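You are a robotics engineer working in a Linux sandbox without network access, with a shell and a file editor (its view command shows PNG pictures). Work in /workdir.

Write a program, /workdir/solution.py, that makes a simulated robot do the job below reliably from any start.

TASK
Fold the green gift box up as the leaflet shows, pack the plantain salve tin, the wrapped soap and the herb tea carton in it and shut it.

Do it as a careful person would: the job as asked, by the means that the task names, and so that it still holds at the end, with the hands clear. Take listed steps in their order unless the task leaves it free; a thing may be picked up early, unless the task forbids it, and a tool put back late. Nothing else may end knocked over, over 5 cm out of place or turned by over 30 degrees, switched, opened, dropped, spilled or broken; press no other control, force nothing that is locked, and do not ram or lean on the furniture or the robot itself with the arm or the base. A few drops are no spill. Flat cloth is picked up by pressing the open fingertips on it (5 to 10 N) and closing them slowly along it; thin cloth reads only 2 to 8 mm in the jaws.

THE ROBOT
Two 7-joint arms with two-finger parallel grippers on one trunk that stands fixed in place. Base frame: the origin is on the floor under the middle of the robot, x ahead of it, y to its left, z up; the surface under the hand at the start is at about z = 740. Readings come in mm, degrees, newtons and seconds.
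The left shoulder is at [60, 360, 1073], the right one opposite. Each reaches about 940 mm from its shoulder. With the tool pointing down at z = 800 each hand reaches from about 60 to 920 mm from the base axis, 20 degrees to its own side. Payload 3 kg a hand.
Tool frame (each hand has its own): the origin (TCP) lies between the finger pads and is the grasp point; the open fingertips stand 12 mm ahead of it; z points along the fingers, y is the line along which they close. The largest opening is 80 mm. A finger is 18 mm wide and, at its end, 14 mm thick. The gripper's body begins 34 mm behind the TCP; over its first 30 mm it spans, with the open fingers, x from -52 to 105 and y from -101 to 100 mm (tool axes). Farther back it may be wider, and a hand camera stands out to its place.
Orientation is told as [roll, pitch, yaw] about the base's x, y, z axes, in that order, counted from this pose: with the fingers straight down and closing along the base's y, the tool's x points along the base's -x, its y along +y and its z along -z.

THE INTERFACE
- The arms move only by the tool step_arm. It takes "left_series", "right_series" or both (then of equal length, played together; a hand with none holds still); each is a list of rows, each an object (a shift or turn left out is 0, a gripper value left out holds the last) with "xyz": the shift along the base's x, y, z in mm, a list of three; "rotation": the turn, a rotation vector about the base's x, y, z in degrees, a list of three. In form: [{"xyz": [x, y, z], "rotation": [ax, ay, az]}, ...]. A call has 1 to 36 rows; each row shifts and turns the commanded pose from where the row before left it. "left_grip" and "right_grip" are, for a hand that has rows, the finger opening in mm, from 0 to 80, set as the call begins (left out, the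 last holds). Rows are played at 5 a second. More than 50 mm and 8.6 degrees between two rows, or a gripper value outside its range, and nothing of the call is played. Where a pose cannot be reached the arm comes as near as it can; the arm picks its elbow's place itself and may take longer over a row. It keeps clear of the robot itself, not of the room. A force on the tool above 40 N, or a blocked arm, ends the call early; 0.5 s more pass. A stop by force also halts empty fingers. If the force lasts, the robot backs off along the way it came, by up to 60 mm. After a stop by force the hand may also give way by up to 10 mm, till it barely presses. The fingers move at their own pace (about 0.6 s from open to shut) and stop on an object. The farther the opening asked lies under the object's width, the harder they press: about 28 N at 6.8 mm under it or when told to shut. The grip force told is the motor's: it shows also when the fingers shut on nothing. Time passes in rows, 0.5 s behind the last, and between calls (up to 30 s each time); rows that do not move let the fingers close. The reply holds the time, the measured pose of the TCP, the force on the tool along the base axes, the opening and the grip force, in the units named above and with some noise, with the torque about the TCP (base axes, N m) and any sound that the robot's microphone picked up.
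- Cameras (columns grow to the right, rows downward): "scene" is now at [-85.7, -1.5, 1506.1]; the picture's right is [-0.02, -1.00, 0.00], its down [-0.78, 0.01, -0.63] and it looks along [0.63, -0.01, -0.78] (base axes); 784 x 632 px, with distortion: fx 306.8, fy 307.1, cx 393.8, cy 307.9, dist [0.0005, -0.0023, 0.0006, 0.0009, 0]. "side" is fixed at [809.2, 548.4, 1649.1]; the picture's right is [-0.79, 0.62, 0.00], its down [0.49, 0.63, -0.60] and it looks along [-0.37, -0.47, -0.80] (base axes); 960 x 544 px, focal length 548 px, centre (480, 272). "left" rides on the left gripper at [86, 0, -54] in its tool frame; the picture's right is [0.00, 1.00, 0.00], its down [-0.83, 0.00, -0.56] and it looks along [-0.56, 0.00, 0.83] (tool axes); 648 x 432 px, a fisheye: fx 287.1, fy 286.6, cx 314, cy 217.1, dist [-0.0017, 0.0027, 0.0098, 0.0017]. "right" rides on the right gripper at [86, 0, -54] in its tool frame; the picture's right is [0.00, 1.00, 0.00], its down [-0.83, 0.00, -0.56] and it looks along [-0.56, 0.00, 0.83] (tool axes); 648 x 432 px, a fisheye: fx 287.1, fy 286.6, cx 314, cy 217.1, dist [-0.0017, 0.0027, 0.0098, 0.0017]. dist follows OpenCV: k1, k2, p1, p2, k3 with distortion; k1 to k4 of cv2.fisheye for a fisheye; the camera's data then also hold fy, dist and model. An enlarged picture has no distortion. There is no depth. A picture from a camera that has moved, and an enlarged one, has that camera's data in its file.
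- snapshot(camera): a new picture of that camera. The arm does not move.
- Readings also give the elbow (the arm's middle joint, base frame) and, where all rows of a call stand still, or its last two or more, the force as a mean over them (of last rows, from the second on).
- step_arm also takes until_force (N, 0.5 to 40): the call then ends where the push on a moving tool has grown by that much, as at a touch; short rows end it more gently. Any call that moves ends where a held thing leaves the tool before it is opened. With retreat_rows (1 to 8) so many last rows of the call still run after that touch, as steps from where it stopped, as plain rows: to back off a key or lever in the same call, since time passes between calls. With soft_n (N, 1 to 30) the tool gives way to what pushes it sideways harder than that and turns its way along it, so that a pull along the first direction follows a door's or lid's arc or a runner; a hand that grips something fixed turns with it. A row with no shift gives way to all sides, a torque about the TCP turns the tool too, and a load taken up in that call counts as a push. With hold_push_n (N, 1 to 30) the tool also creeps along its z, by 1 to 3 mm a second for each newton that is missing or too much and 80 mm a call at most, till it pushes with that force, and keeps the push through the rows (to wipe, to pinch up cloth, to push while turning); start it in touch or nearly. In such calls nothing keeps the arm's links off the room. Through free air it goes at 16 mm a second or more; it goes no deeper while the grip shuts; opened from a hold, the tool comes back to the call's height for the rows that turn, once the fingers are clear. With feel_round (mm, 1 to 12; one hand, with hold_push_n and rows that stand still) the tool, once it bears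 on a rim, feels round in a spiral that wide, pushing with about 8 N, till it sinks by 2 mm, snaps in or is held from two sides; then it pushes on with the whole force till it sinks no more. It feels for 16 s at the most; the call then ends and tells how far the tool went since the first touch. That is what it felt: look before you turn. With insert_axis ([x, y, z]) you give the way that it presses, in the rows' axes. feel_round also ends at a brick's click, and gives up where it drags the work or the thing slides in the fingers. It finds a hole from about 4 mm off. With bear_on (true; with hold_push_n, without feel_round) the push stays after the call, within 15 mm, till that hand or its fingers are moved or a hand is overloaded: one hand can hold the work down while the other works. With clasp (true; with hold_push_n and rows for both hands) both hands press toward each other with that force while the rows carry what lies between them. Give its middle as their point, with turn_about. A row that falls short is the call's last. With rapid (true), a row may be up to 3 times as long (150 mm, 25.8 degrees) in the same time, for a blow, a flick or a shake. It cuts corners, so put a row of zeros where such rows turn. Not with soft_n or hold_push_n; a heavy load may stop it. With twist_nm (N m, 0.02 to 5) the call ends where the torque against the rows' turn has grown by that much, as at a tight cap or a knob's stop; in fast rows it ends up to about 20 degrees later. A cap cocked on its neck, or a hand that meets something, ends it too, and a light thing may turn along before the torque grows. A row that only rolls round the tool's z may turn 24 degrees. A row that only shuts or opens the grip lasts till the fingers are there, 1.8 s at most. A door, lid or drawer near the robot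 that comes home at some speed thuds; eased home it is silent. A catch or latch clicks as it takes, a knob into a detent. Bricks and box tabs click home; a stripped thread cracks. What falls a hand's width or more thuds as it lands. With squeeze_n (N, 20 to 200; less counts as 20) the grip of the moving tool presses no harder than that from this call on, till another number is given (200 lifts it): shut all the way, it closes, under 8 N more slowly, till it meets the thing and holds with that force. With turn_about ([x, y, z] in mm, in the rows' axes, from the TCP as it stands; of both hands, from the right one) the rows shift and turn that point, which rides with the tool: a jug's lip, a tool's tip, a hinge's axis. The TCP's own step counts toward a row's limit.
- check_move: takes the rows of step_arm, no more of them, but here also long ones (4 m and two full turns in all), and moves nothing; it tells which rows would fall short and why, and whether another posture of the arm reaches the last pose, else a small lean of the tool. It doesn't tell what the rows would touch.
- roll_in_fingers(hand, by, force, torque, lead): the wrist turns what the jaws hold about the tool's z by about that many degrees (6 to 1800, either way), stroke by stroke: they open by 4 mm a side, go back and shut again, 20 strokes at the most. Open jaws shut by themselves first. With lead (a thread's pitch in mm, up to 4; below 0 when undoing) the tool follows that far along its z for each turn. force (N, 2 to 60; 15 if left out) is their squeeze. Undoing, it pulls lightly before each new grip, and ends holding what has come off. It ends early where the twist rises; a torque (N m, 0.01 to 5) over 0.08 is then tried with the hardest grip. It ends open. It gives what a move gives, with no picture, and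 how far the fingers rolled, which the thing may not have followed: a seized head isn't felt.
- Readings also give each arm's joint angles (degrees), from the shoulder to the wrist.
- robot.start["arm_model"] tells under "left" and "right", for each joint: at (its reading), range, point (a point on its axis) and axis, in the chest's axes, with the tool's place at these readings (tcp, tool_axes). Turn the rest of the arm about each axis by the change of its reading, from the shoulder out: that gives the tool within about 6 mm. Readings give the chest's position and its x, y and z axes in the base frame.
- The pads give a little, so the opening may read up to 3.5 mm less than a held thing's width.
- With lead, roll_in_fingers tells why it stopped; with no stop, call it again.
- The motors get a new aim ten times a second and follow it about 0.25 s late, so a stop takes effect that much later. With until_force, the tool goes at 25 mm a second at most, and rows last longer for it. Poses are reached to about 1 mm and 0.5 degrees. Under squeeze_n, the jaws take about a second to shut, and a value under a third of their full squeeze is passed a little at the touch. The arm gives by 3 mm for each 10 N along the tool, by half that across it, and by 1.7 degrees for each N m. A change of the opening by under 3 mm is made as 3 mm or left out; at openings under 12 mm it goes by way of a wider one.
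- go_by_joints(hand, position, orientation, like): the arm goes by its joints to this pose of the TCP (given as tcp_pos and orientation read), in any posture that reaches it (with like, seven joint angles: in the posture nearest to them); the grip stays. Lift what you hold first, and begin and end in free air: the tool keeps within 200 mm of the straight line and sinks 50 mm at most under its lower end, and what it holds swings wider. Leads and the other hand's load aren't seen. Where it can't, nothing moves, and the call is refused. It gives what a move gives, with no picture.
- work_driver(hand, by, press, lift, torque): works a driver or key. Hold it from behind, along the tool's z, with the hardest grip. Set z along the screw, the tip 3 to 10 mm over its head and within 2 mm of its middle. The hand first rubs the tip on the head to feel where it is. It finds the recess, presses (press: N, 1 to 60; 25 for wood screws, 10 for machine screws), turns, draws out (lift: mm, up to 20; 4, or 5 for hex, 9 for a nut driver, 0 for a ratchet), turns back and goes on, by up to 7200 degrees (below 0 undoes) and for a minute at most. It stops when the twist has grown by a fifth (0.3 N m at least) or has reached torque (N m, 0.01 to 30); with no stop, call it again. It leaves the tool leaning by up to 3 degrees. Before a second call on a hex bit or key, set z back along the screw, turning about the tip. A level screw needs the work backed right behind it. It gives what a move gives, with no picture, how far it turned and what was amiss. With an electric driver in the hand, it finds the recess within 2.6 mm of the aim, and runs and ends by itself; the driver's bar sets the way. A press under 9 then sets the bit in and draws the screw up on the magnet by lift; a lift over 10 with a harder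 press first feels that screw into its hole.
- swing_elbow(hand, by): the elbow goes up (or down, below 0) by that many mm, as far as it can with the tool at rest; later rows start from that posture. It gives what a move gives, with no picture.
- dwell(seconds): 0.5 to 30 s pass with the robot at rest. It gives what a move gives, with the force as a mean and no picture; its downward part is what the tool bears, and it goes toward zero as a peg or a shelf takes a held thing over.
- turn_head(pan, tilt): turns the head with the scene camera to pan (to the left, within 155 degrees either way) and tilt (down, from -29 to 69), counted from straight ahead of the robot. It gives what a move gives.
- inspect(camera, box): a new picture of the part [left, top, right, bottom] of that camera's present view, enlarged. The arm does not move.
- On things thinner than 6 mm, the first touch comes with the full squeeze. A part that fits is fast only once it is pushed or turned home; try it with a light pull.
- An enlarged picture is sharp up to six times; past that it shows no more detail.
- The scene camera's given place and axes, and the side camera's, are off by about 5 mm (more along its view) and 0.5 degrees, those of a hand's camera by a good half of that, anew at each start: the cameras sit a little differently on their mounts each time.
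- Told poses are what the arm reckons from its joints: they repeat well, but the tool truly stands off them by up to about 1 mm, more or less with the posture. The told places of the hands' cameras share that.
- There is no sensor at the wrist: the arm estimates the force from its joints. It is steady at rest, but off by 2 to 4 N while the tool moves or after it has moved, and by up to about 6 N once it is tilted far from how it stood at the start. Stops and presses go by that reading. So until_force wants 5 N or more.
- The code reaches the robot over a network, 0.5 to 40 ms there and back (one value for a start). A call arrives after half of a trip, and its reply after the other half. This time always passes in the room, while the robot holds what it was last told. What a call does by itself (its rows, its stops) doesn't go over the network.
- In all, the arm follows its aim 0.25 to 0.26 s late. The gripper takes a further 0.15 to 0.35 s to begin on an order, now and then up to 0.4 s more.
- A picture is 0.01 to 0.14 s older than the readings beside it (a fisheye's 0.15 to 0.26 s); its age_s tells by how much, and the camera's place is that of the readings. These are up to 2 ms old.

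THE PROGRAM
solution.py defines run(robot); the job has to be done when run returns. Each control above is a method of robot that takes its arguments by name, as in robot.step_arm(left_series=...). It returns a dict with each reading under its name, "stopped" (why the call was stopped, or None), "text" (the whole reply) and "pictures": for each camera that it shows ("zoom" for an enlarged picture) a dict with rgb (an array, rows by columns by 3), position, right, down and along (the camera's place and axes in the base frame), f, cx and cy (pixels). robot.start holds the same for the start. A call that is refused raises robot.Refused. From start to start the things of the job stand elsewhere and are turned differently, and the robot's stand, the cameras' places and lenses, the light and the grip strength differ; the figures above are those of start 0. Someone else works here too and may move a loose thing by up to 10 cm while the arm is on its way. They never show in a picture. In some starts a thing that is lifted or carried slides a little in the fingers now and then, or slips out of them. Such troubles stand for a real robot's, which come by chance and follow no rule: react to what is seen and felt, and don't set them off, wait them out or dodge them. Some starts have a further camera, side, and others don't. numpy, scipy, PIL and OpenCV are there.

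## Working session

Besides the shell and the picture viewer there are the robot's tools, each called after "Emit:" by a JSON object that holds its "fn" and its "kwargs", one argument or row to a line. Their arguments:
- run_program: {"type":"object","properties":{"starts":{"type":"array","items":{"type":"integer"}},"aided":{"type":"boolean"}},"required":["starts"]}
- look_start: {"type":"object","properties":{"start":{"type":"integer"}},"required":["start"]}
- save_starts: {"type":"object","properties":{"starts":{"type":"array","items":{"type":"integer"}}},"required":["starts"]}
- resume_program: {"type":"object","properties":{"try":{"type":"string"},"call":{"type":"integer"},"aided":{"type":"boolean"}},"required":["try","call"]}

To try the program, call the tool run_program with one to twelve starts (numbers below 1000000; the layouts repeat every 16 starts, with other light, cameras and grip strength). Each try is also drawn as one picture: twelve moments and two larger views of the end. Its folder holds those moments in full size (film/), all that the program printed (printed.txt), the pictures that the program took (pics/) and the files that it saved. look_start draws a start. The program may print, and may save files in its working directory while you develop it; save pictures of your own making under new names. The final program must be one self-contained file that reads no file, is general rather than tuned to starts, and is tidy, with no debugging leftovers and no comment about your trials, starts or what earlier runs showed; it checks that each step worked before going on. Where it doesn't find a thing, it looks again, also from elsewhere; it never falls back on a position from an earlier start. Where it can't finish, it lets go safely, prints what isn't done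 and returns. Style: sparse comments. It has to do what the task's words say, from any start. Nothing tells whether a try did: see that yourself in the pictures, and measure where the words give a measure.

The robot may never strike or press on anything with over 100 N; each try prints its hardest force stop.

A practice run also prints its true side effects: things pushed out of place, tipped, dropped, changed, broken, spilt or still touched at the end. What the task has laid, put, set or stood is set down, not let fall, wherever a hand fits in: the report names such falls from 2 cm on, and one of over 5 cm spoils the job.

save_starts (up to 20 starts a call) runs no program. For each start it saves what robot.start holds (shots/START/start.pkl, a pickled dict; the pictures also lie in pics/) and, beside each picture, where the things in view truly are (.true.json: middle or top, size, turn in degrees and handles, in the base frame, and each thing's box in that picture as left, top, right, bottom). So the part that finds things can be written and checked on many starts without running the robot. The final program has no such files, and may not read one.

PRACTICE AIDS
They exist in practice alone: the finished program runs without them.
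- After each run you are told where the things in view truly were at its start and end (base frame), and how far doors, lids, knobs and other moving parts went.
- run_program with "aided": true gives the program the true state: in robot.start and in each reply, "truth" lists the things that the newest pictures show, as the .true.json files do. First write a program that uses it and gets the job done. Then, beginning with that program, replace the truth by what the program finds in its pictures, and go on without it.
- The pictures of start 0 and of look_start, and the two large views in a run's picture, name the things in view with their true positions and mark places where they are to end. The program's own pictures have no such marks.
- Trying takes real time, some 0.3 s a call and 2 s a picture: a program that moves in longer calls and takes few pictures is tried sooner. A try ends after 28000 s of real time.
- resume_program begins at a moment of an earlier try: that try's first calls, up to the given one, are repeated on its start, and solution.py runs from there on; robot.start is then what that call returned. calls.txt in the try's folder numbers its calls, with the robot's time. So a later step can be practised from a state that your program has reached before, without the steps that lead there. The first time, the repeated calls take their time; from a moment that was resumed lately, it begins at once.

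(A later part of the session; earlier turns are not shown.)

Emit:
{"fn": "run_program", "kwargs": {
  "starts": [51,53,54,55,56,57,59,60,61,62]
}}

```text
start 51: the program ran to its end; ended at 1084 s after 609 calls; force stops 4, the hardest at 40 N; side effects: none; picture: runs/086_start51/film.png
truly, at the start (base frame, mm): green gift box middle [644.0, 37.0, 741.0], turned 161.0 degrees; plantain salve tin middle [717.0, 247.0, 749.0], turned -151.0 degrees; green gift box inside top [643.0, 34.0, 743.0], turned 161.0 degrees; wrapped soap middle [510.0, 221.0, 749.0], turned 127.0 degrees; herb tea carton middle [749.0, -297.0, 749.0], turned 168.0 degrees; green gift box tuck flap middle [567.0, -186.0, 741.0], turned to -0.0 degrees (shut 90.0, open 0.0); green gift box lid middle [592.0, -114.0, 741.0], turned to -0.0 degrees (shut 90.0, open 0.0); green gift box right lid wing middle [494.0, -81.0, 741.0], turned to 0.0 degrees (shut 90.0, open 0.0); green gift box back wall middle [618.0, -39.0, 741.0], turned to -0.0 degrees (shut 90.0, open 0.0); green gift box left lid wing middle [688.0, -148.0, 741.0], turned to 0.0 degrees (shut 90.0, open 0.0); green gift box right back ear middle [512.0, -1.0, 741.0], turned to 0.0 degrees (shut 90.0, open 0.0); green gift box right front ear middle [564.0, 150.0, 741.0], turned to -0.0 degrees (shut 90.0, open 0.0); green gift box left back ear middle [725.0, -75.0, 741.0], turned to 0.0 degrees (shut 90.0, open 0.0); green gift box right inner wall middle [470.0, 98.0, 741.0], turned to 0.0 degrees (shut 90.0, open 0.0); green gift box right wall top middle [499.0, 88.0, 741.0], turned to 0.0 degrees (shut 90.0, open 0.0); green gift box right outer wall middle [529.0, 78.0, 741.0], turned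 to -0.0 degrees (shut 90.0, open 0.0)
truly, at the end (base frame, mm): green gift box middle [527.0, 3.0, 742.0], turned -86.0 degrees; plantain salve tin middle [522.0, 4.0, 752.0], turned -152.0 degrees; green gift box inside top [531.0, 4.0, 743.0], turned -86.0 degrees; wrapped soap middle [525.0, 53.0, 752.0], turned -179.0 degrees; herb tea carton middle [532.0, -46.0, 753.0], turned -173.0 degrees; green gift box left lid wing middle [569.0, 110.0, 850.0], turned to -0.8 degrees (shut 90.0, open 0.0); green gift box right lid wing middle [563.0, -81.0, 849.0], turned to 76.1 degrees (shut 90.0, open 0.0); green gift box left wall top middle [520.0, 93.0, 798.0], turned to 95.0 degrees (shut 90.0, open 0.0); green gift box right wall top middle [534.0, -87.0, 798.0], turned to 94.2 degrees (shut 90.0, open 0.0); green gift box left outer wall middle [520.0, 97.0, 770.0], turned to 89.6 degrees (shut 90.0, open 0.0); green gift box left front ear middle [490.0, 91.0, 769.0], turned to 89.4 degrees (shut 90.0, open 0.0); green gift box left inner wall middle [520.0, 90.0, 770.0], turned to 85.2 degrees (shut 90.0, open 0.0); green gift box right front ear middle [504.0, -89.0, 769.0], turned to 89.4 degrees (shut 90.0, open 0.0); green gift box left back ear middle [550.0, 96.0, 769.0], turned to 89.4 degrees (shut 90.0, open 0.0); green gift box right outer wall middle [534.0, -90.0, 770.0], turned to 89.5 degrees (shut 90.0, open 0.0); green gift box right inner wall middle [534.0, -83.0, 770.0], turned to 85.0 degrees (shut 90.0, open 0.0)
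truly, parts that move: green gift box tuck flap turns from 90 (shut) to 0 (open) degrees: -0 at the start, -0 to 0.2 on the way, 0.2 at the end; green gift box lid turns from 90 (shut) to 0 (open) degrees: -0 at the start, -0 to 18.8 on the way, 4.2 at the end; green gift box right lid wing turns from 90 (shut) to 0 (open) degrees: 0 at the start, 0 to 158.7 on the way, 76.1 at the end; green gift box back wall turns from 90 (shut) to 0 (open) degrees: -0 at the start, -0 to 148.2 on the way, 89.5 at the end; green gift box left lid wing turns from 90 (shut) to 0 (open) degrees: 0 at the start, -5.5 to 0.2 on the way, -0.8 at the end; green gift box right back ear turns from 90 (shut) to 0 (open) degrees: 0 at the start, -27.8 to 137.4 on the way, 89.4 at the end; green gift box right front ear turns from 90 (shut) to 0 (open) degrees: -0 at the start, -15 to 132.6 on the way, 89.4 at the end; green gift box left back ear turns from 90 (shut) to 0 (open) degrees: 0 at the start, -27.8 to 132.6 on the way, 89.4 at the end
Stopped: fold_wing does not leave the card folded. Not done: shut the lid

start 53: the program ran to its end; ended at 1603 s after 1134 calls; force stops 0; side effects: none; picture: runs/086_start53/film.png
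truly, at the start (base frame, mm): green gift box middle [497.0, 36.0, 741.0], turned -107.0 degrees; plantain salve tin middle [661.0, 233.0, 749.0], turned 105.0 degrees; green gift box inside top [501.0, 35.0, 743.0], turned -107.0 degrees; wrapped soap middle [765.0, 247.0, 749.0], turned -108.0 degrees; herb tea carton middle [661.0, -198.0, 749.0], turned 42.0 degrees; green gift box right lid wing middle [622.0, -109.0, 741.0], turned to 0.0 degrees (shut 90.0, open 0.0); green gift box right back ear middle [541.0, -95.0, 741.0], turned to 0.0 degrees (shut 90.0, open 0.0); green gift box lid middle [651.0, -10.0, 741.0], turned to -0.0 degrees (shut 90.0, open 0.0); green gift box right wall top middle [453.0, -111.0, 741.0], turned to 0.0 degrees (shut 90.0, open 0.0); green gift box right outer wall middle [462.0, -81.0, 741.0], turned to -0.0 degrees (shut 90.0, open 0.0); green gift box right inner wall middle [444.0, -141.0, 741.0], turned to 0.0 degrees (shut 90.0, open 0.0); green gift box back wall middle [575.0, 13.0, 741.0], turned to -0.0 degrees (shut 90.0, open 0.0); green gift box tuck flap middle [723.0, -32.0, 741.0], turned to -0.0 degrees (shut 90.0, open 0.0); green gift box left inner wall middle [551.0, 213.0, 741.0], turned to 0.0 degrees (shut 90.0, open 0.0); green gift box left wall top middle [542.0, 184.0, 741.0], turned to 0.0 degrees (shut 90.0, open 0.0); green gift box left front ear middle [454.0, 167.0, 741.0], turned to -0.0 degrees (shut 90.0, open 0.0)
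truly, at the end (base frame, mm): green gift box middle [447.0, 7.0, 742.0], turned -88.0 degrees; plantain salve tin middle [445.0, 5.0, 752.0], turned 102.0 degrees; green gift box inside top [451.0, 8.0, 743.0], turned -88.0 degrees; wrapped soap middle [448.0, 54.0, 752.0], turned 179.0 degrees; herb tea carton middle [453.0, -43.0, 753.0], turned 4.0 degrees; green gift box left wall top middle [444.0, 98.0, 798.0], turned to 95.0 degrees (shut 90.0, open 0.0); green gift box right wall top middle [451.0, -83.0, 798.0], turned to 94.8 degrees (shut 90.0, open 0.0); green gift box left outer wall middle [444.0, 101.0, 770.0], turned to 89.6 degrees (shut 90.0, open 0.0); green gift box left back ear middle [473.0, 99.0, 768.0], turned to 89.5 degrees (shut 90.0, open 0.0); green gift box left inner wall middle [444.0, 94.0, 770.0], turned to 85.2 degrees (shut 90.0, open 0.0); green gift box left lid wing middle [445.0, 87.0, 776.0], turned to 97.3 degrees (shut 90.0, open 0.0); green gift box left front ear middle [414.0, 96.0, 769.0], turned to 89.4 degrees (shut 90.0, open 0.0); green gift box right outer wall middle [451.0, -86.0, 770.0], turned to 89.6 degrees (shut 90.0, open 0.0); green gift box right back ear middle [480.0, -82.0, 768.0], turned to 89.5 degrees (shut 90.0, open 0.0); green gift box right inner wall middle [450.0, -79.0, 770.0], turned to 85.1 degrees (shut 90.0, open 0.0); green gift box right front ear middle [421.0, -84.0, 769.0], turned to 89.4 degrees (shut 90.0, open 0.0)
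truly, parts that move: green gift box right lid wing turns from 90 (shut) to 0 (open) degrees: 0 at the start, 0 to 158.4 on the way, 94.3 at the end; green gift box right back ear turns from 90 (shut) to 0 (open) degrees: 0 at the start, -25.4 to 134.1 on the way, 89.5 at the end; green gift box lid turns from 90 (shut) to 0 (open) degrees: -0 at the start, -0 to 91.3 on the way, 91.3 at the end; green gift box right wall top turns from 90 (shut) to 0 (open) degrees: 0 at the start, 0 to 95.1 on the way, 94.8 at the end; green gift box right outer wall turns from 90 (shut) to 0 (open) degrees: -0 at the start, -0 to 90.4 on the way, 89.6 at the end; green gift box right inner wall turns from 90 (shut) to 0 (open) degrees: 0 at the start, -0.1 to 111.3 on the way, 85.1 at the end; green gift box back wall turns from 90 (shut) to 0 (open) degrees: -0 at the start, -0 to 146.9 on the way, 91.3 at the end; green gift box tuck flap turns from 90 (shut) to 0 (open) degrees: -0 at the start, -0 to 112.6 on the way, 88.2 at the end
the commanded pose now lies on the row's line, as far along as the tool got
set_aside: a move was cut short: stopped in row 4 (left hand): the force on the tool changed by as much as was asked; the commanded pose now lies on the row's line, as far along as the tool got
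set_aside: a move was cut short: stopped in row 4 (left hand): the force on the tool changed by as much as was asked; the commanded pose now lies on the row's line, as far along as the tool got
set_aside: a move was cut short: stopped in row 4 (left hand): the force on the tool changed by as much as was asked; the commanded pose now lies on the row's line, as far along as the tool got
set_aside: a move was cut short: stopped in row 4 (left hand): the force on the tool changed by as much as was asked; the commanded pose now lies on the row's line, as far along as the tool got
set_aside: a move was cut short: stopped in row 4 (left hand): the force on the tool changed by as much as was asked; the commanded pose now lies on the row's line, as far along as the tool got
set_aside: a move was cut short: stopped in row 4 (left hand): the force on the tool changed by as much as was asked; the commanded pose now lies on the row's line, as far along as the tool got
set_aside: a move was cut short: stopped in row 4 (left hand): the force on the tool changed by as much as was asked; the commanded pose now lies on the row's line, as far along as the tool got
set_aside: a move was cut short: stopped in row 4 (left hand): the force on the tool changed by as much as was asked; the commanded pose now lies on the row's line, as far along as the tool got
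set_aside: a move was cut short: stopped in row 4 (left hand): the force on the tool changed by as much as was asked; the commanded pose now lies on the row's line, as far along as the tool got
front_wall: the blank does not get to the edge of the table
set_aside: a move was cut short: stopped in row 4 (left hand): the force on the tool changed by as much as was asked; the commanded pose now lies on the row's line, as far along as the tool got
set_aside: a move was cut short: stopped in row 4 (left hand): the force on the tool changed by as much as was asked; the commanded pose now lies on the row's line, as far along as the tool got
set_aside: a move was cut short: stopped in row 4 (left hand): the force on the tool changed by as much as was asked; the commanded pose now lies on the row's line, as far along as the tool got
The box is folded, packed and shut.

start 54: the program ran to its end; ended at 967 s after 535 calls; force stops 0; side effects: none; picture: runs/086_start54/film.png
truly, at the start (base frame, mm): green gift box middle [555.0, -118.0, 741.0], turned -67.0 degrees; plantain salve tin middle [521.0, 139.0, 749.0], turned -34.0 degrees; green gift box inside top [559.0, -116.0, 743.0], turned -67.0 degrees; wrapped soap middle [707.0, 159.0, 749.0], turned 163.0 degrees; herb tea carton middle [736.0, -339.0, 749.0], turned 8.0 degrees; green gift box right inner wall middle [628.0, -288.0, 741.0], turned to 0.0 degrees (shut 90.0, open 0.0); green gift box right wall top middle [616.0, -259.0, 741.0], turned to 0.0 degrees (shut 90.0, open 0.0); green gift box right front ear middle [526.0, -253.0, 741.0], turned to -0.0 degrees (shut 90.0, open 0.0); green gift box right outer wall middle [603.0, -230.0, 741.0], turned to -0.0 degrees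 (shut 90.0, open 0.0); green gift box left lid wing middle [663.0, 40.0, 741.0], turned to 0.0 degrees (shut 90.0, open 0.0); green gift box left back ear middle [584.0, 17.0, 741.0], turned to 0.0 degrees (shut 90.0, open 0.0); green gift box left inner wall middle [482.0, 52.0, 741.0], turned to 0.0 degrees (shut 90.0, open 0.0); green gift box right back ear middle [673.0, -190.0, 741.0], turned to 0.0 degrees (shut 90.0, open 0.0); green gift box left wall top middle [495.0, 24.0, 741.0], turned to 0.0 degrees (shut 90.0, open 0.0); green gift box front wall middle [481.0, -150.0, 741.0], turned to -0.0 degrees (shut 90.0, open 0.0); green gift box left outer wall middle [507.0, -6.0, 741.0], turned to -0.0 degrees (shut 90.0, open 0.0)
truly, at the end (base frame, mm): green gift box middle [493.0, -1.0, 742.0], turned -91.0 degrees; plantain salve tin middle [491.0, 0.0, 752.0], turned -37.0 degrees; green gift box inside top [497.0, -1.0, 743.0], turned -91.0 degrees; wrapped soap middle [497.0, 48.0, 752.0], turned 175.0 degrees; herb tea carton middle [495.0, -53.0, 753.0], turned 2.0 degrees; green gift box right wall top middle [492.0, -91.0, 798.0], turned to 93.8 degrees (shut 90.0, open 0.0); green gift box left wall top middle [495.0, 90.0, 798.0], turned to 94.9 degrees (shut 90.0, open 0.0); green gift box right outer wall middle [492.0, -94.0, 770.0], turned to 89.5 degrees (shut 90.0, open 0.0); green gift box left outer wall middle [495.0, 93.0, 770.0], turned to 89.6 degrees (shut 90.0, open 0.0); green gift box right front ear middle [462.0, -90.0, 769.0], turned to 89.4 degrees (shut 90.0, open 0.0); green gift box left front ear middle [465.0, 90.0, 769.0], turned to 89.4 degrees (shut 90.0, open 0.0); green gift box right back ear middle [521.0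, -91.0, 768.0], turned to 89.5 degrees (shut 90.0, open 0.0); green gift box right inner wall middle [492.0, -87.0, 770.0], turned to 85.5 degrees (shut 90.0, open 0.0); green gift box left inner wall middle [495.0, 86.0, 770.0], turned to 85.2 degrees (shut 90.0, open 0.0); green gift box right lid wing middle [493.0, -81.0, 776.0], turned to 93.9 degrees (shut 90.0, open 0.0); green gift box left back ear middle [524.0, 89.0, 768.0], turned to 89.5 degrees (shut 90.0, open 0.0)
truly, parts that move: green gift box right inner wall turns from 90 (shut) to 0 (open) degrees: 0 at the start, 0 to 111.1 on the way, 85.5 at the end; green gift box right wall top turns from 90 (shut) to 0 (open) degrees: 0 at the start, 0 to 95 on the way, 93.8 at the end; green gift box right front ear turns from 90 (shut) to 0 (open) degrees: -0 at the start, -16.6 to 135.1 on the way, 89.4 at the end; green gift box right outer wall turns from 90 (shut) to 0 (open) degrees: -0 at the start, -0 to 90.4 on the way, 89.5 at the end; green gift box left lid wing turns from 90 (shut) to 0 (open) degrees: 0 at the start, 0 to 160.6 on the way, 91.8 at the end; green gift box left back ear turns from 90 (shut) to 0 (open) degrees: 0 at the start, -26.1 to 138.7 on the way, 89.5 at the end; green gift box left inner wall turns from 90 (shut) to 0 (open) degrees: 0 at the start, 0 to 109.9 on the way, 85.2 at the end; green gift box right back ear turns from 90 (shut) to 0 (open) degrees: 0 at the start, -26.1 to 137.2 on the way, 89.5 at the end
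The box is folded, packed and shut.

start 55: the program ran to its end; ended at 1091 s after 601 calls; force stops 2, the hardest at 40 N; side effects: none; picture: runs/086_start55/film.png
truly, at the start (base frame, mm): green gift box middle [684.0, -72.0, 741.0], turned 135.0 degrees; plantain salve tin middle [877.0, 261.0, 749.0], turned -72.0 degrees; green gift box inside top [681.0, -75.0, 743.0], turned 135.0 degrees; wrapped soap middle [666.0, 176.0, 749.0], turned -130.0 degrees; herb tea carton middle [653.0, -355.0, 749.0], turned -120.0 degrees; green gift box left lid wing middle [644.0, -259.0, 741.0], turned to 0.0 degrees (shut 90.0, open 0.0); green gift box lid middle [571.0, -186.0, 741.0], turned to -0.0 degrees (shut 90.0, open 0.0); green gift box tuck flap middle [518.0, -240.0, 741.0], turned to -0.0 degrees (shut 90.0, open 0.0); green gift box back wall middle [627.0, -130.0, 741.0], turned to -0.0 degrees (shut 90.0, open 0.0); green gift box left back ear middle [708.0, -208.0, 741.0], turned to 0.0 degrees (shut 90.0, open 0.0); green gift box right inner wall middle [553.0, 58.0, 741.0], turned to 0.0 degrees (shut 90.0, open 0.0); green gift box right lid wing middle [498.0, -114.0, 741.0], turned to 0.0 degrees (shut 90.0, open 0.0); green gift box left outer wall middle [771.0, -158.0, 741.0], turned to -0.0 degrees (shut 90.0, open 0.0); green gift box right wall top middle [575.0, 36.0, 741.0], turned to 0.0 degrees (shut 90.0, open 0.0); green gift box right back ear middle [548.0, -49.0, 741.0], turned to 0.0 degrees (shut 90.0, open 0.0); green gift box left wall top middle [793.0, -181.0, 741.0], turned to 0.0 degrees (shut 90.0, open 0.0)
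truly, at the end (base frame, mm): green gift box middle [528.0, -7.0, 742.0], turned -95.0 degrees; plantain salve tin middle [526.0, -6.0, 752.0], turned -72.0 degrees; green gift box inside top [532.0, -7.0, 743.0], turned -95.0 degrees; wrapped soap middle [533.0, 45.0, 752.0], turned 172.0 degrees; herb tea carton middle [525.0, -54.0, 753.0], turned 178.0 degrees; green gift box right wall top middle [520.0, -96.0, 798.0], turned to 93.3 degrees (shut 90.0, open 0.0); green gift box left wall top middle [537.0, 83.0, 798.0], turned to 94.9 degrees (shut 90.0, open 0.0); green gift box right outer wall middle [520.0, -100.0, 770.0], turned to 89.5 degrees (shut 90.0, open 0.0); green gift box right front ear middle [490.0, -94.0, 769.0], turned to 89.4 degrees (shut 90.0, open 0.0); green gift box right inner wall middle [520.0, -93.0, 770.0], turned to 86.0 degrees (shut 90.0, open 0.0); green gift box right back ear middle [549.0, -99.0, 768.0], turned to 89.5 degrees (shut 90.0, open 0.0); green gift box right lid wing middle [522.0, -86.0, 776.0], turned to 97.8 degrees (shut 90.0, open 0.0); green gift box left front ear middle [507.0, 86.0, 769.0], turned to 89.4 degrees (shut 90.0, open 0.0); green gift box left outer wall middle [537.0, 86.0, 770.0], turned to 89.5 degrees (shut 90.0, open 0.0); green gift box left inner wall middle [536.0, 79.0, 770.0], turned to 84.4 degrees (shut 90.0, open 0.0); green gift box left lid wing middle [537.0, 73.0, 776.0], turned to 95.7 degrees (shut 90.0, open 0.0)
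truly, parts that move: green gift box left lid wing turns from 90 (shut) to 0 (open) degrees: 0 at the start, 0 to 160.6 on the way, 95.7 at the end; green gift box lid turns from 90 (shut) to 0 (open) degrees: -0 at the start, -0 to 91.3 on the way, 91.3 at the end; green gift box tuck flap turns from 90 (shut) to 0 (open) degrees: -0 at the start, -0 to 110.5 on the way, 88.2 at the end; green gift box back wall turns from 90 (shut) to 0 (open) degrees: -0 at the start, -0 to 147.4 on the way, 91.2 at the end; green gift box left back ear turns from 90 (shut) to 0 (open) degrees: 0 at the start, -26.9 to 131.8 on the way, 89.5 at the end; green gift box right inner wall turns from 90 (shut) to 0 (open) degrees: 0 at the start, 0 to 109.1 on the way, 86 at the end; green gift box right lid wing turns from 90 (shut) to 0 (open) degrees: 0 at the start, 0 to 164 on the way, 97.8 at the end; green gift box left outer wall turns from 90 (shut) to 0 (open) degrees: -0 at the start, -0.7 to 90.4 on the way, 89.5 at the end
stow: a move was cut short: stopped in row 16 (right hand): the held thing left the tool; the commanded pose is now the measured one
The box is folded, packed and shut.

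start 56: the program ran to its end; ended at 1006 s after 561 calls; force stops 1, the hardest at 40 N; side effects: none; picture: runs/086_start56/film.png
truly, at the start (base frame, mm): green gift box middle [576.0, -23.0, 741.0], turned -99.0 degrees; plantain salve tin middle [526.0, 216.0, 749.0], turned -160.0 degrees; green gift box inside top [580.0, -24.0, 743.0], turned -99.0 degrees; wrapped soap middle [715.0, 296.0, 749.0], turned -158.0 degrees; herb tea carton middle [737.0, -326.0, 749.0], turned 3.0 degrees; green gift box right wall top middle [551.0, -175.0, 741.0], turned to 0.0 degrees (shut 90.0, open 0.0); green gift box right inner wall middle [546.0, -206.0, 741.0], turned to 0.0 degrees (shut 90.0, open 0.0); green gift box right back ear middle [636.0, -147.0, 741.0], turned to 0.0 degrees (shut 90.0, open 0.0); green gift box right outer wall middle [556.0, -143.0, 741.0], turned to -0.0 degrees (shut 90.0, open 0.0); green gift box right lid wing middle [718.0, -151.0, 741.0], turned to 0.0 degrees (shut 90.0, open 0.0); green gift box right front ear middle [479.0, -121.0, 741.0], turned to -0.0 degrees (shut 90.0, open 0.0); green gift box left inner wall middle [606.0, 160.0, 741.0], turned to 0.0 degrees (shut 90.0, open 0.0); green gift box left wall top middle [601.0, 129.0, 741.0], turned to 0.0 degrees (shut 90.0, open 0.0); green gift box back wall middle [656.0, -36.0, 741.0], turned to -0.0 degrees (shut 90.0, open 0.0); green gift box left front ear middle [516.0, 101.0, 741.0], turned to -0.0 degrees (shut 90.0, open 0.0); green gift box left outer wall middle [596.0, 97.0, 741.0], turned to -0.0 degrees (shut 90.0, open 0.0)
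truly, at the end (base frame, mm): green gift box middle [516.0, -9.0, 742.0], turned -93.0 degrees; plantain salve tin middle [514.0, -8.0, 752.0], turned 179.0 degrees; green gift box inside top [520.0, -9.0, 743.0], turned -93.0 degrees; wrapped soap middle [521.0, 40.0, 752.0], turned 175.0 degrees; herb tea carton middle [517.0, -59.0, 753.0], turned 0.0 degrees; green gift box right wall top middle [512.0, -99.0, 798.0], turned to 93.8 degrees (shut 90.0, open 0.0); green gift box right outer wall middle [512.0, -102.0, 770.0], turned to 89.5 degrees (shut 90.0, open 0.0); green gift box left wall top middle [520.0, 81.0, 798.0], turned to 94.9 degrees (shut 90.0, open 0.0); green gift box right front ear middle [482.0, -98.0, 769.0], turned to 89.4 degrees (shut 90.0, open 0.0); green gift box right inner wall middle [512.0, -95.0, 770.0], turned to 85.5 degrees (shut 90.0, open 0.0); green gift box right back ear middle [541.0, -100.0, 768.0], turned to 89.5 degrees (shut 90.0, open 0.0); green gift box right lid wing middle [513.0, -90.0, 776.0], turned to 91.8 degrees (shut 90.0, open 0.0); green gift box left outer wall middle [520.0, 85.0, 770.0], turned to 89.6 degrees (shut 90.0, open 0.0); green gift box left front ear middle [490.0, 83.0, 769.0], turned to 89.4 degrees (shut 90.0, open 0.0); green gift box left inner wall middle [520.0, 78.0, 770.0], turned to 85.0 degrees (shut 90.0, open 0.0); green gift box left lid wing middle [521.0, 71.0, 776.0], turned to 96.0 degrees (shut 90.0, open 0.0)
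truly, parts that move: green gift box right wall top turns from 90 (shut) to 0 (open) degrees: 0 at the start, -0.1 to 95 on the way, 93.8 at the end; green gift box right inner wall turns from 90 (shut) to 0 (open) degrees: 0 at the start, -0.1 to 110.3 on the way, 85.5 at the end; green gift box right back ear turns from 90 (shut) to 0 (open) degrees: 0 at the start, -26.8 to 138.1 on the way, 89.5 at the end; green gift box right outer wall turns from 90 (shut) to 0 (open) degrees: -0 at the start, -0 to 90.4 on the way, 89.5 at the end; green gift box right lid wing turns from 90 (shut) to 0 (open) degrees: 0 at the start, 0 to 157.6 on the way, 91.8 at the end; green gift box right front ear turns from 90 (shut) to 0 (open) degrees: -0 at the start, -14.9 to 130.7 on the way, 89.4 at the end; green gift box left inner wall turns from 90 (shut) to 0 (open) degrees: 0 at the start, 0 to 107.5 on the way, 85 at the end; green gift box left wall top turns from 90 (shut) to 0 (open) degrees: 0 at the start, -0.1 to 99.4 on the way, 94.9 at the end
The box is folded, packed and shut.

start 57: the program ran to its end; ended at 987 s after 539 calls; force stops 2, the hardest at 40 N; side effects: none; picture: runs/086_start57/film.png
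truly, at the start (base frame, mm): green gift box middle [599.0, 170.0, 741.0], turned -137.0 degrees; plantain salve tin middle [524.0, 409.0, 749.0], turned -115.0 degrees; green gift box inside top [601.0, 167.0, 743.0], turned -137.0 degrees; wrapped soap middle [744.0, 420.0, 749.0], turned 59.0 degrees; herb tea carton middle [588.0, -175.0, 749.0], turned -167.0 degrees; green gift box right lid wing middle [633.0, -18.0, 741.0], turned to 0.0 degrees (shut 90.0, open 0.0); green gift box right back ear middle [570.0, 35.0, 741.0], turned to 0.0 degrees (shut 90.0, open 0.0); green gift box right wall top middle [486.0, 65.0, 741.0], turned to 0.0 degrees (shut 90.0, open 0.0); green gift box right outer wall middle [509.0, 87.0, 741.0], turned to -0.0 degrees (shut 90.0, open 0.0); green gift box right inner wall middle [463.0, 44.0, 741.0], turned to 0.0 degrees (shut 90.0, open 0.0); green gift box lid middle [708.0, 53.0, 741.0], turned to -0.0 degrees (shut 90.0, open 0.0); green gift box back wall middle [654.0, 111.0, 741.0], turned to -0.0 degrees (shut 90.0, open 0.0); green gift box front wall middle [544.0, 229.0, 741.0], turned to 0.0 degrees (shut 90.0, open 0.0); green gift box left front ear middle [627.0, 305.0, 741.0], turned to -0.0 degrees (shut 90.0, open 0.0); green gift box tuck flap middle [760.0, -3.0, 741.0], turned to -0.0 degrees (shut 90.0, open 0.0); green gift box right front ear middle [462.0, 151.0, 741.0], turned to -0.0 degrees (shut 90.0, open 0.0)
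truly, at the end (base frame, mm): green gift box middle [526.0, 62.0, 742.0], turned -90.0 degrees; plantain salve tin middle [523.0, 63.0, 752.0], turned -118.0 degrees; green gift box inside top [530.0, 62.0, 743.0], turned -90.0 degrees; wrapped soap middle [527.0, 112.0, 752.0], turned -3.0 degrees; herb tea carton middle [528.0, 13.0, 753.0], turned -178.0 degrees; green gift box left wall top middle [527.0, 152.0, 798.0], turned to 94.9 degrees (shut 90.0, open 0.0); green gift box left outer wall middle [527.0, 156.0, 770.0], turned to 89.5 degrees (shut 90.0, open 0.0); green gift box left front ear middle [497.0, 153.0, 769.0], turned to 89.4 degrees (shut 90.0, open 0.0); green gift box left inner wall middle [527.0, 149.0, 770.0], turned to 84.9 degrees (shut 90.0, open 0.0); green gift box left lid wing middle [527.0, 142.0, 776.0], turned to 97.7 degrees (shut 90.0, open 0.0); green gift box left back ear middle [556.0, 152.0, 768.0], turned to 89.5 degrees (shut 90.0, open 0.0); green gift box lid middle [526.0, 62.0, 796.0], turned to 91.3 degrees (shut 90.0, open 0.0); green gift box front wall middle [473.0, 63.0, 770.0], turned to 89.1 degrees (shut 90.0, open 0.0); green gift box tuck flap middle [476.0, 63.0, 769.0], turned to 88.3 degrees (shut 90.0, open 0.0); green gift box back wall middle [578.0, 62.0, 770.0], turned to 91.3 degrees (shut 90.0, open 0.0); green gift box right wall top middle [526.0, -28.0, 798.0], turned to 93.7 degrees (shut 90.0, open 0.0)
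truly, parts that move: green gift box right lid wing turns from 90 (shut) to 0 (open) degrees: 0 at the start, 0 to 163.5 on the way, 97.5 at the end; green gift box right back ear turns from 90 (shut) to 0 (open) degrees: 0 at the start, -27.8 to 133.5 on the way, 89.5 at the end; green gift box right wall top turns from 90 (shut) to 0 (open) degrees: 0 at the start, -0.2 to 95 on the way, 93.7 at the end; green gift box right outer wall turns from 90 (shut) to 0 (open) degrees: -0 at the start, -0 to 90.5 on the way, 89.6 at the end; green gift box right inner wall turns from 90 (shut) to 0 (open) degrees: 0 at the start, -0.1 to 111.6 on the way, 85.4 at the end; green gift box lid turns from 90 (shut) to 0 (open) degrees: -0 at the start, -0 to 91.3 on the way, 91.3 at the end; green gift box back wall turns from 90 (shut) to 0 (open) degrees: -0 at the start, -0 to 148.2 on the way, 91.3 at the end; green gift box front wall turns from 90 (shut) to 0 (open) degrees: 0 at the start, 0 to 137.7 on the way, 89.1 at the end
set_aside: the tin is not in the fingers
The box is folded, packed and shut.

start 59: the program ran to its end; ended at 967 s after 527 calls; force stops 2, the hardest at 40 N; side effects: none; picture: runs/086_start59/film.png
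truly, at the start (base frame, mm): green gift box middle [458.0, -167.0, 741.0], turned 46.0 degrees; plantain salve tin middle [544.0, 318.0, 749.0], turned 81.0 degrees; green gift box inside top [455.0, -164.0, 743.0], turned 46.0 degrees; wrapped soap middle [504.0, 183.0, 749.0], turned -126.0 degrees; herb tea carton middle [500.0, -400.0, 749.0], turned 24.0 degrees; green gift box right inner wall middle [587.0, -34.0, 741.0], turned to 0.0 degrees (shut 90.0, open 0.0); green gift box right back ear middle [480.0, -30.0, 741.0], turned to 0.0 degrees (shut 90.0, open 0.0); green gift box right lid wing middle [414.0, 19.0, 741.0], turned to 0.0 degrees (shut 90.0, open 0.0); green gift box right wall top middle [565.0, -57.0, 741.0], turned to 0.0 degrees (shut 90.0, open 0.0); green gift box front wall middle [515.0, -223.0, 741.0], turned to -0.0 degrees (shut 90.0, open 0.0); green gift box right outer wall middle [543.0, -79.0, 741.0], turned to -0.0 degrees (shut 90.0, open 0.0); green gift box left front ear middle [436.0, -303.0, 741.0], turned to -0.0 degrees (shut 90.0, open 0.0); green gift box right front ear middle [594.0, -142.0, 741.0], turned to -0.0 degrees (shut 90.0, open 0.0); green gift box lid middle [343.0, -54.0, 741.0], turned to -0.0 degrees (shut 90.0, open 0.0); green gift box back wall middle [400.0, -110.0, 741.0], turned to -0.0 degrees (shut 90.0, open 0.0); green gift box left outer wall middle [372.0, -254.0, 741.0], turned to -0.0 degrees (shut 90.0, open 0.0)
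truly, at the end (base frame, mm): green gift box middle [443.0, -4.0, 742.0], turned -97.0 degrees; plantain salve tin middle [440.0, -4.0, 752.0], turned 77.0 degrees; green gift box inside top [447.0, -5.0, 743.0], turned -97.0 degrees; wrapped soap middle [451.0, 47.0, 752.0], turned 170.0 degrees; herb tea carton middle [438.0, -55.0, 753.0], turned -5.0 degrees; green gift box right wall top middle [432.0, -94.0, 798.0], turned to 93.8 degrees (shut 90.0, open 0.0); green gift box left wall top middle [454.0, 85.0, 798.0], turned to 94.9 degrees (shut 90.0, open 0.0); green gift box right back ear middle [460.0, -97.0, 768.0], turned to 89.5 degrees (shut 90.0, open 0.0); green gift box right outer wall middle [431.0, -97.0, 770.0], turned to 89.5 degrees (shut 90.0, open 0.0); green gift box left outer wall middle [455.0, 89.0, 770.0], turned to 89.6 degrees (shut 90.0, open 0.0); green gift box right inner wall middle [432.0, -90.0, 770.0], turned to 85.4 degrees (shut 90.0, open 0.0); green gift box right lid wing middle [434.0, -83.0, 776.0], turned to 97.1 degrees (shut 90.0, open 0.0); green gift box left front ear middle [424.0, 89.0, 769.0], turned to 89.4 degrees (shut 90.0, open 0.0); green gift box left inner wall middle [454.0, 82.0, 770.0], turned to 85.2 degrees (shut 90.0, open 0.0); green gift box left back ear middle [483.0, 82.0, 768.0], turned to 89.5 degrees (shut 90.0, open 0.0); green gift box right front ear middle [402.0, -90.0, 769.0], turned to 89.4 degrees (shut 90.0, open 0.0)
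truly, parts that move: green gift box right inner wall turns from 90 (shut) to 0 (open) degrees: 0 at the start, -0.1 to 109.7 on the way, 85.4 at the end; green gift box right back ear turns from 90 (shut) to 0 (open) degrees: 0 at the start, -26.9 to 135.6 on the way, 89.5 at the end; green gift box right lid wing turns from 90 (shut) to 0 (open) degrees: 0 at the start, 0 to 162.8 on the way, 97.1 at the end; green gift box right wall top turns from 90 (shut) to 0 (open) degrees: 0 at the start, -0.2 to 95.1 on the way, 93.8 at the end; green gift box front wall turns from 90 (shut) to 0 (open) degrees: -0 at the start, -0 to 140.8 on the way, 89.1 at the end; green gift box right outer wall turns from 90 (shut) to 0 (open) degrees: -0 at the start, -0 to 90.4 on the way, 89.5 at the end; green gift box left front ear turns from 90 (shut) to 0 (open) degrees: -0 at the start, -12.7 to 132.8 on the way, 89.4 at the end; green gift box right front ear turns from 90 (shut) to 0 (open) degrees: -0 at the start, -12.7 to 135.4 on the way, 89.4 at the end
The box is folded, packed and shut.

start 60: the program ran to its end; ended at 1071 s after 597 calls; force stops 0; side effects: none; picture: runs/086_start60/film.png
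truly, at the start (base frame, mm): green gift box middle [707.0, -9.0, 741.0], turned 63.0 degrees; plantain salve tin middle [510.0, 262.0, 749.0], turned -156.0 degrees; green gift box inside top [703.0, -7.0, 743.0], turned 63.0 degrees; wrapped soap middle [648.0, 229.0, 749.0], turned -41.0 degrees; herb tea carton middle [570.0, -288.0, 749.0], turned 111.0 degrees; green gift box left inner wall middle [622.0, -174.0, 741.0], turned to 0.0 degrees (shut 90.0, open 0.0); green gift box left wall top middle [636.0, -146.0, 741.0], turned to 0.0 degrees (shut 90.0, open 0.0); green gift box tuck flap middle [497.0, 99.0, 741.0], turned to -0.0 degrees (shut 90.0, open 0.0); green gift box left outer wall middle [651.0, -117.0, 741.0], turned to -0.0 degrees (shut 90.0, open 0.0); green gift box right lid wing middle [611.0, 156.0, 741.0], turned to 0.0 degrees (shut 90.0, open 0.0); green gift box left back ear middle [584.0, -73.0, 741.0], turned to 0.0 degrees (shut 90.0, open 0.0); green gift box left front ear middle [726.0, -146.0, 741.0], turned to -0.0 degrees (shut 90.0, open 0.0); green gift box lid middle [564.0, 65.0, 741.0], turned to -0.0 degrees (shut 90.0, open 0.0); green gift box left lid wing middle [517.0, -27.0, 741.0], turned to 0.0 degrees (shut 90.0, open 0.0); green gift box right back ear middle [688.0, 128.0, 741.0], turned to 0.0 degrees (shut 90.0, open 0.0); green gift box back wall middle [634.0, 28.0, 741.0], turned to -0.0 degrees (shut 90.0, open 0.0)
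truly, at the end (base frame, mm): green gift box middle [507.0, 4.0, 742.0], turned -88.0 degrees; plantain salve tin middle [505.0, 4.0, 752.0], turned -159.0 degrees; green gift box inside top [511.0, 4.0, 743.0], turned -88.0 degrees; wrapped soap middle [508.0, 53.0, 752.0], turned -1.0 degrees; herb tea carton middle [512.0, -46.0, 753.0], turned 4.0 degrees; green gift box left wall top middle [505.0, 94.0, 798.0], turned to 94.9 degrees (shut 90.0, open 0.0); green gift box right wall top middle [510.0, -86.0, 798.0], turned to 93.9 degrees (shut 90.0, open 0.0); green gift box left outer wall middle [505.0, 97.0, 770.0], turned to 89.6 degrees (shut 90.0, open 0.0); green gift box left front ear middle [475.0, 93.0, 769.0], turned to 89.4 degrees (shut 90.0, open 0.0); green gift box right outer wall middle [510.0, -90.0, 770.0], turned to 89.5 degrees (shut 90.0, open 0.0); green gift box left inner wall middle [505.0, 91.0, 770.0], turned to 85.1 degrees (shut 90.0, open 0.0); green gift box left back ear middle [534.0, 95.0, 768.0], turned to 89.5 degrees (shut 90.0, open 0.0); green gift box right front ear middle [480.0, -87.0, 769.0], turned to 89.4 degrees (shut 90.0, open 0.0); green gift box left lid wing middle [506.0, 84.0, 776.0], turned to 95.7 degrees (shut 90.0, open 0.0); green gift box right inner wall middle [510.0, -83.0, 770.0], turned to 85.4 degrees (shut 90.0, open 0.0); green gift box right lid wing middle [510.0, -77.0, 776.0], turned to 92.1 degrees (shut 90.0, open 0.0)
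truly, parts that move: green gift box left inner wall turns from 90 (shut) to 0 (open) degrees: 0 at the start, 0 to 110 on the way, 85.1 at the end; green gift box left wall top turns from 90 (shut) to 0 (open) degrees: 0 at the start, 0 to 99.4 on the way, 94.9 at the end; green gift box tuck flap turns from 90 (shut) to 0 (open) degrees: -0 at the start, -0 to 109 on the way, 88.3 at the end; green gift box left outer wall turns from 90 (shut) to 0 (open) degrees: -0 at the start, -0.3 to 90.4 on the way, 89.6 at the end; green gift box right lid wing turns from 90 (shut) to 0 (open) degrees: 0 at the start, 0 to 158.2 on the way, 92.1 at the end; green gift box left back ear turns from 90 (shut) to 0 (open) degrees: 0 at the start, -26.4 to 136.4 on the way, 89.5 at the end; green gift box left front ear turns from 90 (shut) to 0 (open) degrees: -0 at the start, -17.3 to 130.6 on the way, 89.4 at the end; green gift box lid turns from 90 (shut) to 0 (open) degrees: -0 at the start, -0 to 91.3 on the way, 91.3 at the end
stow: a move was cut short: stopped in row 4 (right hand): the force on the tool changed by as much as was asked; the commanded pose now lies on the row's line, as far along as the tool got
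The box is folded, packed and shut.

start 61: the program ran to its end; ended at 981 s after 547 calls; force stops 2, the hardest at 40 N; side effects: none; picture: runs/086_start61/film.png
truly, at the start (base frame, mm): green gift box middle [504.0, -92.0, 741.0], turned -52.0 degrees; plantain salve tin middle [573.0, 215.0, 749.0], turned 123.0 degrees; green gift box inside top [508.0, -90.0, 743.0], turned -52.0 degrees; wrapped soap middle [699.0, 197.0, 749.0], turned -63.0 degrees; herb tea carton middle [424.0, -301.0, 749.0], turned 173.0 degrees; green gift box right inner wall middle [619.0, -238.0, 741.0], turned to 0.0 degrees (shut 90.0, open 0.0); green gift box right wall top middle [600.0, -213.0, 741.0], turned to 0.0 degrees (shut 90.0, open 0.0); green gift box right front ear middle [512.0, -230.0, 741.0], turned to -0.0 degrees (shut 90.0, open 0.0); green gift box right outer wall middle [580.0, -188.0, 741.0], turned to -0.0 degrees (shut 90.0, open 0.0); gift box leaflet middle [830.0, -240.0, 873.0], turned -108.0 degrees; green gift box right back ear middle [637.0, -132.0, 741.0], turned to 0.0 degrees (shut 90.0, open 0.0); green gift box left lid wing middle [567.0, 88.0, 741.0], turned to 0.0 degrees (shut 90.0, open 0.0); green gift box left back ear middle [497.0, 45.0, 741.0], turned to 0.0 degrees (shut 90.0, open 0.0); green gift box front wall middle [441.0, -142.0, 741.0], turned to 0.0 degrees (shut 90.0, open 0.0); green gift box left inner wall middle [390.0, 53.0, 741.0], turned to 0.0 degrees (shut 90.0, open 0.0); green gift box right lid wing middle [695.0, -74.0, 741.0], turned to 0.0 degrees (shut 90.0, open 0.0)
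truly, at the end (base frame, mm): green gift box middle [430.0, -11.0, 742.0], turned -101.0 degrees; plantain salve tin middle [426.0, -10.0, 752.0], turned 120.0 degrees; green gift box inside top [434.0, -12.0, 743.0], turned -101.0 degrees; wrapped soap middle [440.0, 37.0, 752.0], turned -13.0 degrees; herb tea carton middle [425.0, -60.0, 753.0], turned 172.0 degrees; green gift box right wall top middle [413.0, -100.0, 798.0], turned to 93.6 degrees (shut 90.0, open 0.0); green gift box right back ear middle [442.0, -105.0, 768.0], turned to 89.5 degrees (shut 90.0, open 0.0); green gift box right outer wall middle [413.0, -103.0, 770.0], turned to 89.5 degrees (shut 90.0, open 0.0); green gift box left wall top middle [446.0, 78.0, 798.0], turned to 94.9 degrees (shut 90.0, open 0.0); green gift box right inner wall middle [414.0, -96.0, 770.0], turned to 85.7 degrees (shut 90.0, open 0.0); green gift box right lid wing middle [416.0, -91.0, 776.0], turned to 93.0 degrees (shut 90.0, open 0.0); green gift box left outer wall middle [447.0, 81.0, 770.0], turned to 89.5 degrees (shut 90.0, open 0.0); green gift box right front ear middle [384.0, -94.0, 769.0], turned to 89.4 degrees (shut 90.0, open 0.0); green gift box left front ear middle [417.0, 83.0, 769.0], turned to 89.4 degrees (shut 90.0, open 0.0); green gift box left inner wall middle [446.0, 74.0, 770.0], turned to 84.9 degrees (shut 90.0, open 0.0); green gift box left back ear middle [475.0, 72.0, 768.0], turned to 89.5 degrees (shut 90.0, open 0.0)
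truly, parts that move: green gift box right inner wall turns from 90 (shut) to 0 (open) degrees: 0 at the start, -0.1 to 110.5 on the way, 85.7 at the end; green gift box right wall top turns from 90 (shut) to 0 (open) degrees: 0 at the start, -0.1 to 95 on the way, 93.6 at the end; green gift box right front ear turns from 90 (shut) to 0 (open) degrees: -0 at the start, -16.9 to 134.3 on the way, 89.4 at the end; green gift box right outer wall turns from 90 (shut) to 0 (open) degrees: -0 at the start, -0 to 90.4 on the way, 89.5 at the end; green gift box right back ear turns from 90 (shut) to 0 (open) degrees: 0 at the start, -27 to 136.7 on the way, 89.5 at the end; green gift box left lid wing turns from 90 (shut) to 0 (open) degrees: 0 at the start, -0.6 to 163.6 on the way, 97.6 at the end; green gift box left back ear turns from 90 (shut) to 0 (open) degrees: 0 at the start, -27 to 141.2 on the way, 89.5 at the end; green gift box front wall turns from 90 (shut) to 0 (open) degrees: 0 at the start, 0 to 142.3 on the way, 89.1 at the end
The box is folded, packed and shut.

start 62: the program ran to its end; ended at 1275 s after 809 calls; force stops 0; side effects: none; picture: runs/086_start62/film.png
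truly, at the start (base frame, mm): green gift box middle [547.0, -97.0, 741.0], turned -109.0 degrees; plantain salve tin middle [524.0, 192.0, 749.0], turned 2.0 degrees; green gift box inside top [551.0, -98.0, 743.0], turned -109.0 degrees; wrapped soap middle [680.0, 127.0, 749.0], turned 22.0 degrees; herb tea carton middle [584.0, -406.0, 749.0], turned 92.0 degrees; green gift box right inner wall middle [485.0, -272.0, 741.0], turned to 0.0 degrees (shut 90.0, open 0.0); green gift box right wall top middle [495.0, -242.0, 741.0], turned to 0.0 degrees (shut 90.0, open 0.0); green gift box right back ear middle [584.0, -230.0, 741.0], turned to 0.0 degrees (shut 90.0, open 0.0); green gift box right outer wall middle [506.0, -212.0, 741.0], turned to -0.0 degrees (shut 90.0, open 0.0); green gift box right lid wing middle [664.0, -248.0, 741.0], turned to 0.0 degrees (shut 90.0, open 0.0); green gift box left inner wall middle [609.0, 77.0, 741.0], turned to 0.0 degrees (shut 90.0, open 0.0); green gift box left front ear middle [509.0, 36.0, 741.0], turned to -0.0 degrees (shut 90.0, open 0.0); green gift box left wall top middle [598.0, 48.0, 741.0], turned to 0.0 degrees (shut 90.0, open 0.0); green gift box right front ear middle [434.0, -177.0, 741.0], turned to -0.0 degrees (shut 90.0, open 0.0); green gift box left outer wall middle [587.0, 18.0, 741.0], turned to -0.0 degrees (shut 90.0, open 0.0); green gift box back wall middle [623.0, -124.0, 741.0], turned to -0.0 degrees (shut 90.0, open 0.0)
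truly, at the end (base frame, mm): green gift box middle [443.0, -6.0, 742.0], turned -95.0 degrees; plantain salve tin middle [440.0, -7.0, 752.0], turned 0.0 degrees; green gift box inside top [447.0, -6.0, 743.0], turned -95.0 degrees; wrapped soap middle [450.0, 45.0, 752.0], turned -8.0 degrees; herb tea carton middle [439.0, -56.0, 753.0], turned -3.0 degrees; green gift box right wall top middle [435.0, -95.0, 798.0], turned to 93.3 degrees (shut 90.0, open 0.0); green gift box left wall top middle [451.0, 84.0, 798.0], turned to 94.9 degrees (shut 90.0, open 0.0); green gift box right back ear middle [464.0, -98.0, 768.0], turned to 89.5 degrees (shut 90.0, open 0.0); green gift box right outer wall middle [435.0, -99.0, 770.0], turned to 89.5 degrees (shut 90.0, open 0.0); green gift box right inner wall middle [435.0, -92.0, 770.0], turned to 86.0 degrees (shut 90.0, open 0.0); green gift box right lid wing middle [436.0, -86.0, 776.0], turned to 94.6 degrees (shut 90.0, open 0.0); green gift box left outer wall middle [451.0, 88.0, 770.0], turned to 89.5 degrees (shut 90.0, open 0.0); green gift box right front ear middle [405.0, -93.0, 769.0], turned to 89.4 degrees (shut 90.0, open 0.0); green gift box left front ear middle [421.0, 87.0, 769.0], turned to 89.4 degrees (shut 90.0, open 0.0); green gift box left back ear middle [479.0, 82.0, 768.0], turned to 89.5 degrees (shut 90.0, open 0.0); green gift box left inner wall middle [450.0, 81.0, 770.0], turned to 84.5 degrees (shut 90.0, open 0.0)
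truly, parts that move: green gift box right inner wall turns from 90 (shut) to 0 (open) degrees: 0 at the start, -0.1 to 111.1 on the way, 86 at the end; green gift box right wall top turns from 90 (shut) to 0 (open) degrees: 0 at the start, -0.1 to 94.2 on the way, 93.3 at the end; green gift box right back ear turns from 90 (shut) to 0 (open) degrees: 0 at the start, -25.7 to 134.4 on the way, 89.5 at the end; green gift box right outer wall turns from 90 (shut) to 0 (open) degrees: -0 at the start, -0 to 90.4 on the way, 89.5 at the end; green gift box right lid wing turns from 90 (shut) to 0 (open) degrees: 0 at the start, 0 to 158.8 on the way, 94.6 at the end; green gift box left inner wall turns from 90 (shut) to 0 (open) degrees: 0 at the start, 0 to 106.5 on the way, 84.5 at the end; green gift box left front ear turns from 90 (shut) to 0 (open) degrees: -0 at the start, -15 to 131.9 on the way, 89.4 at the end; green gift box left wall top turns from 90 (shut) to 0 (open) degrees: 0 at the start, -0.1 to 99.2 on the way, 94.9 at the end
set_aside: the tin is not where it was
set_aside: the tin is not where it was
set_aside: the tin is not where it was
set_aside: the tin is not where it was
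set_aside: the tin is not where it was
set_aside: the tin is not where it was
set_aside: the tin is not where it was
set_aside: the tin is not where it was
set_aside: the tin is not where it was
set_aside: the tin is not where it was
set_aside: the tin is not where it was
set_aside: the tin is not where it was
set_aside: the tin is not where it was
front_wall: the blank does not get to the edge of the table
stow: the tin is not in the fingers
The box is folded, packed and shut.
```

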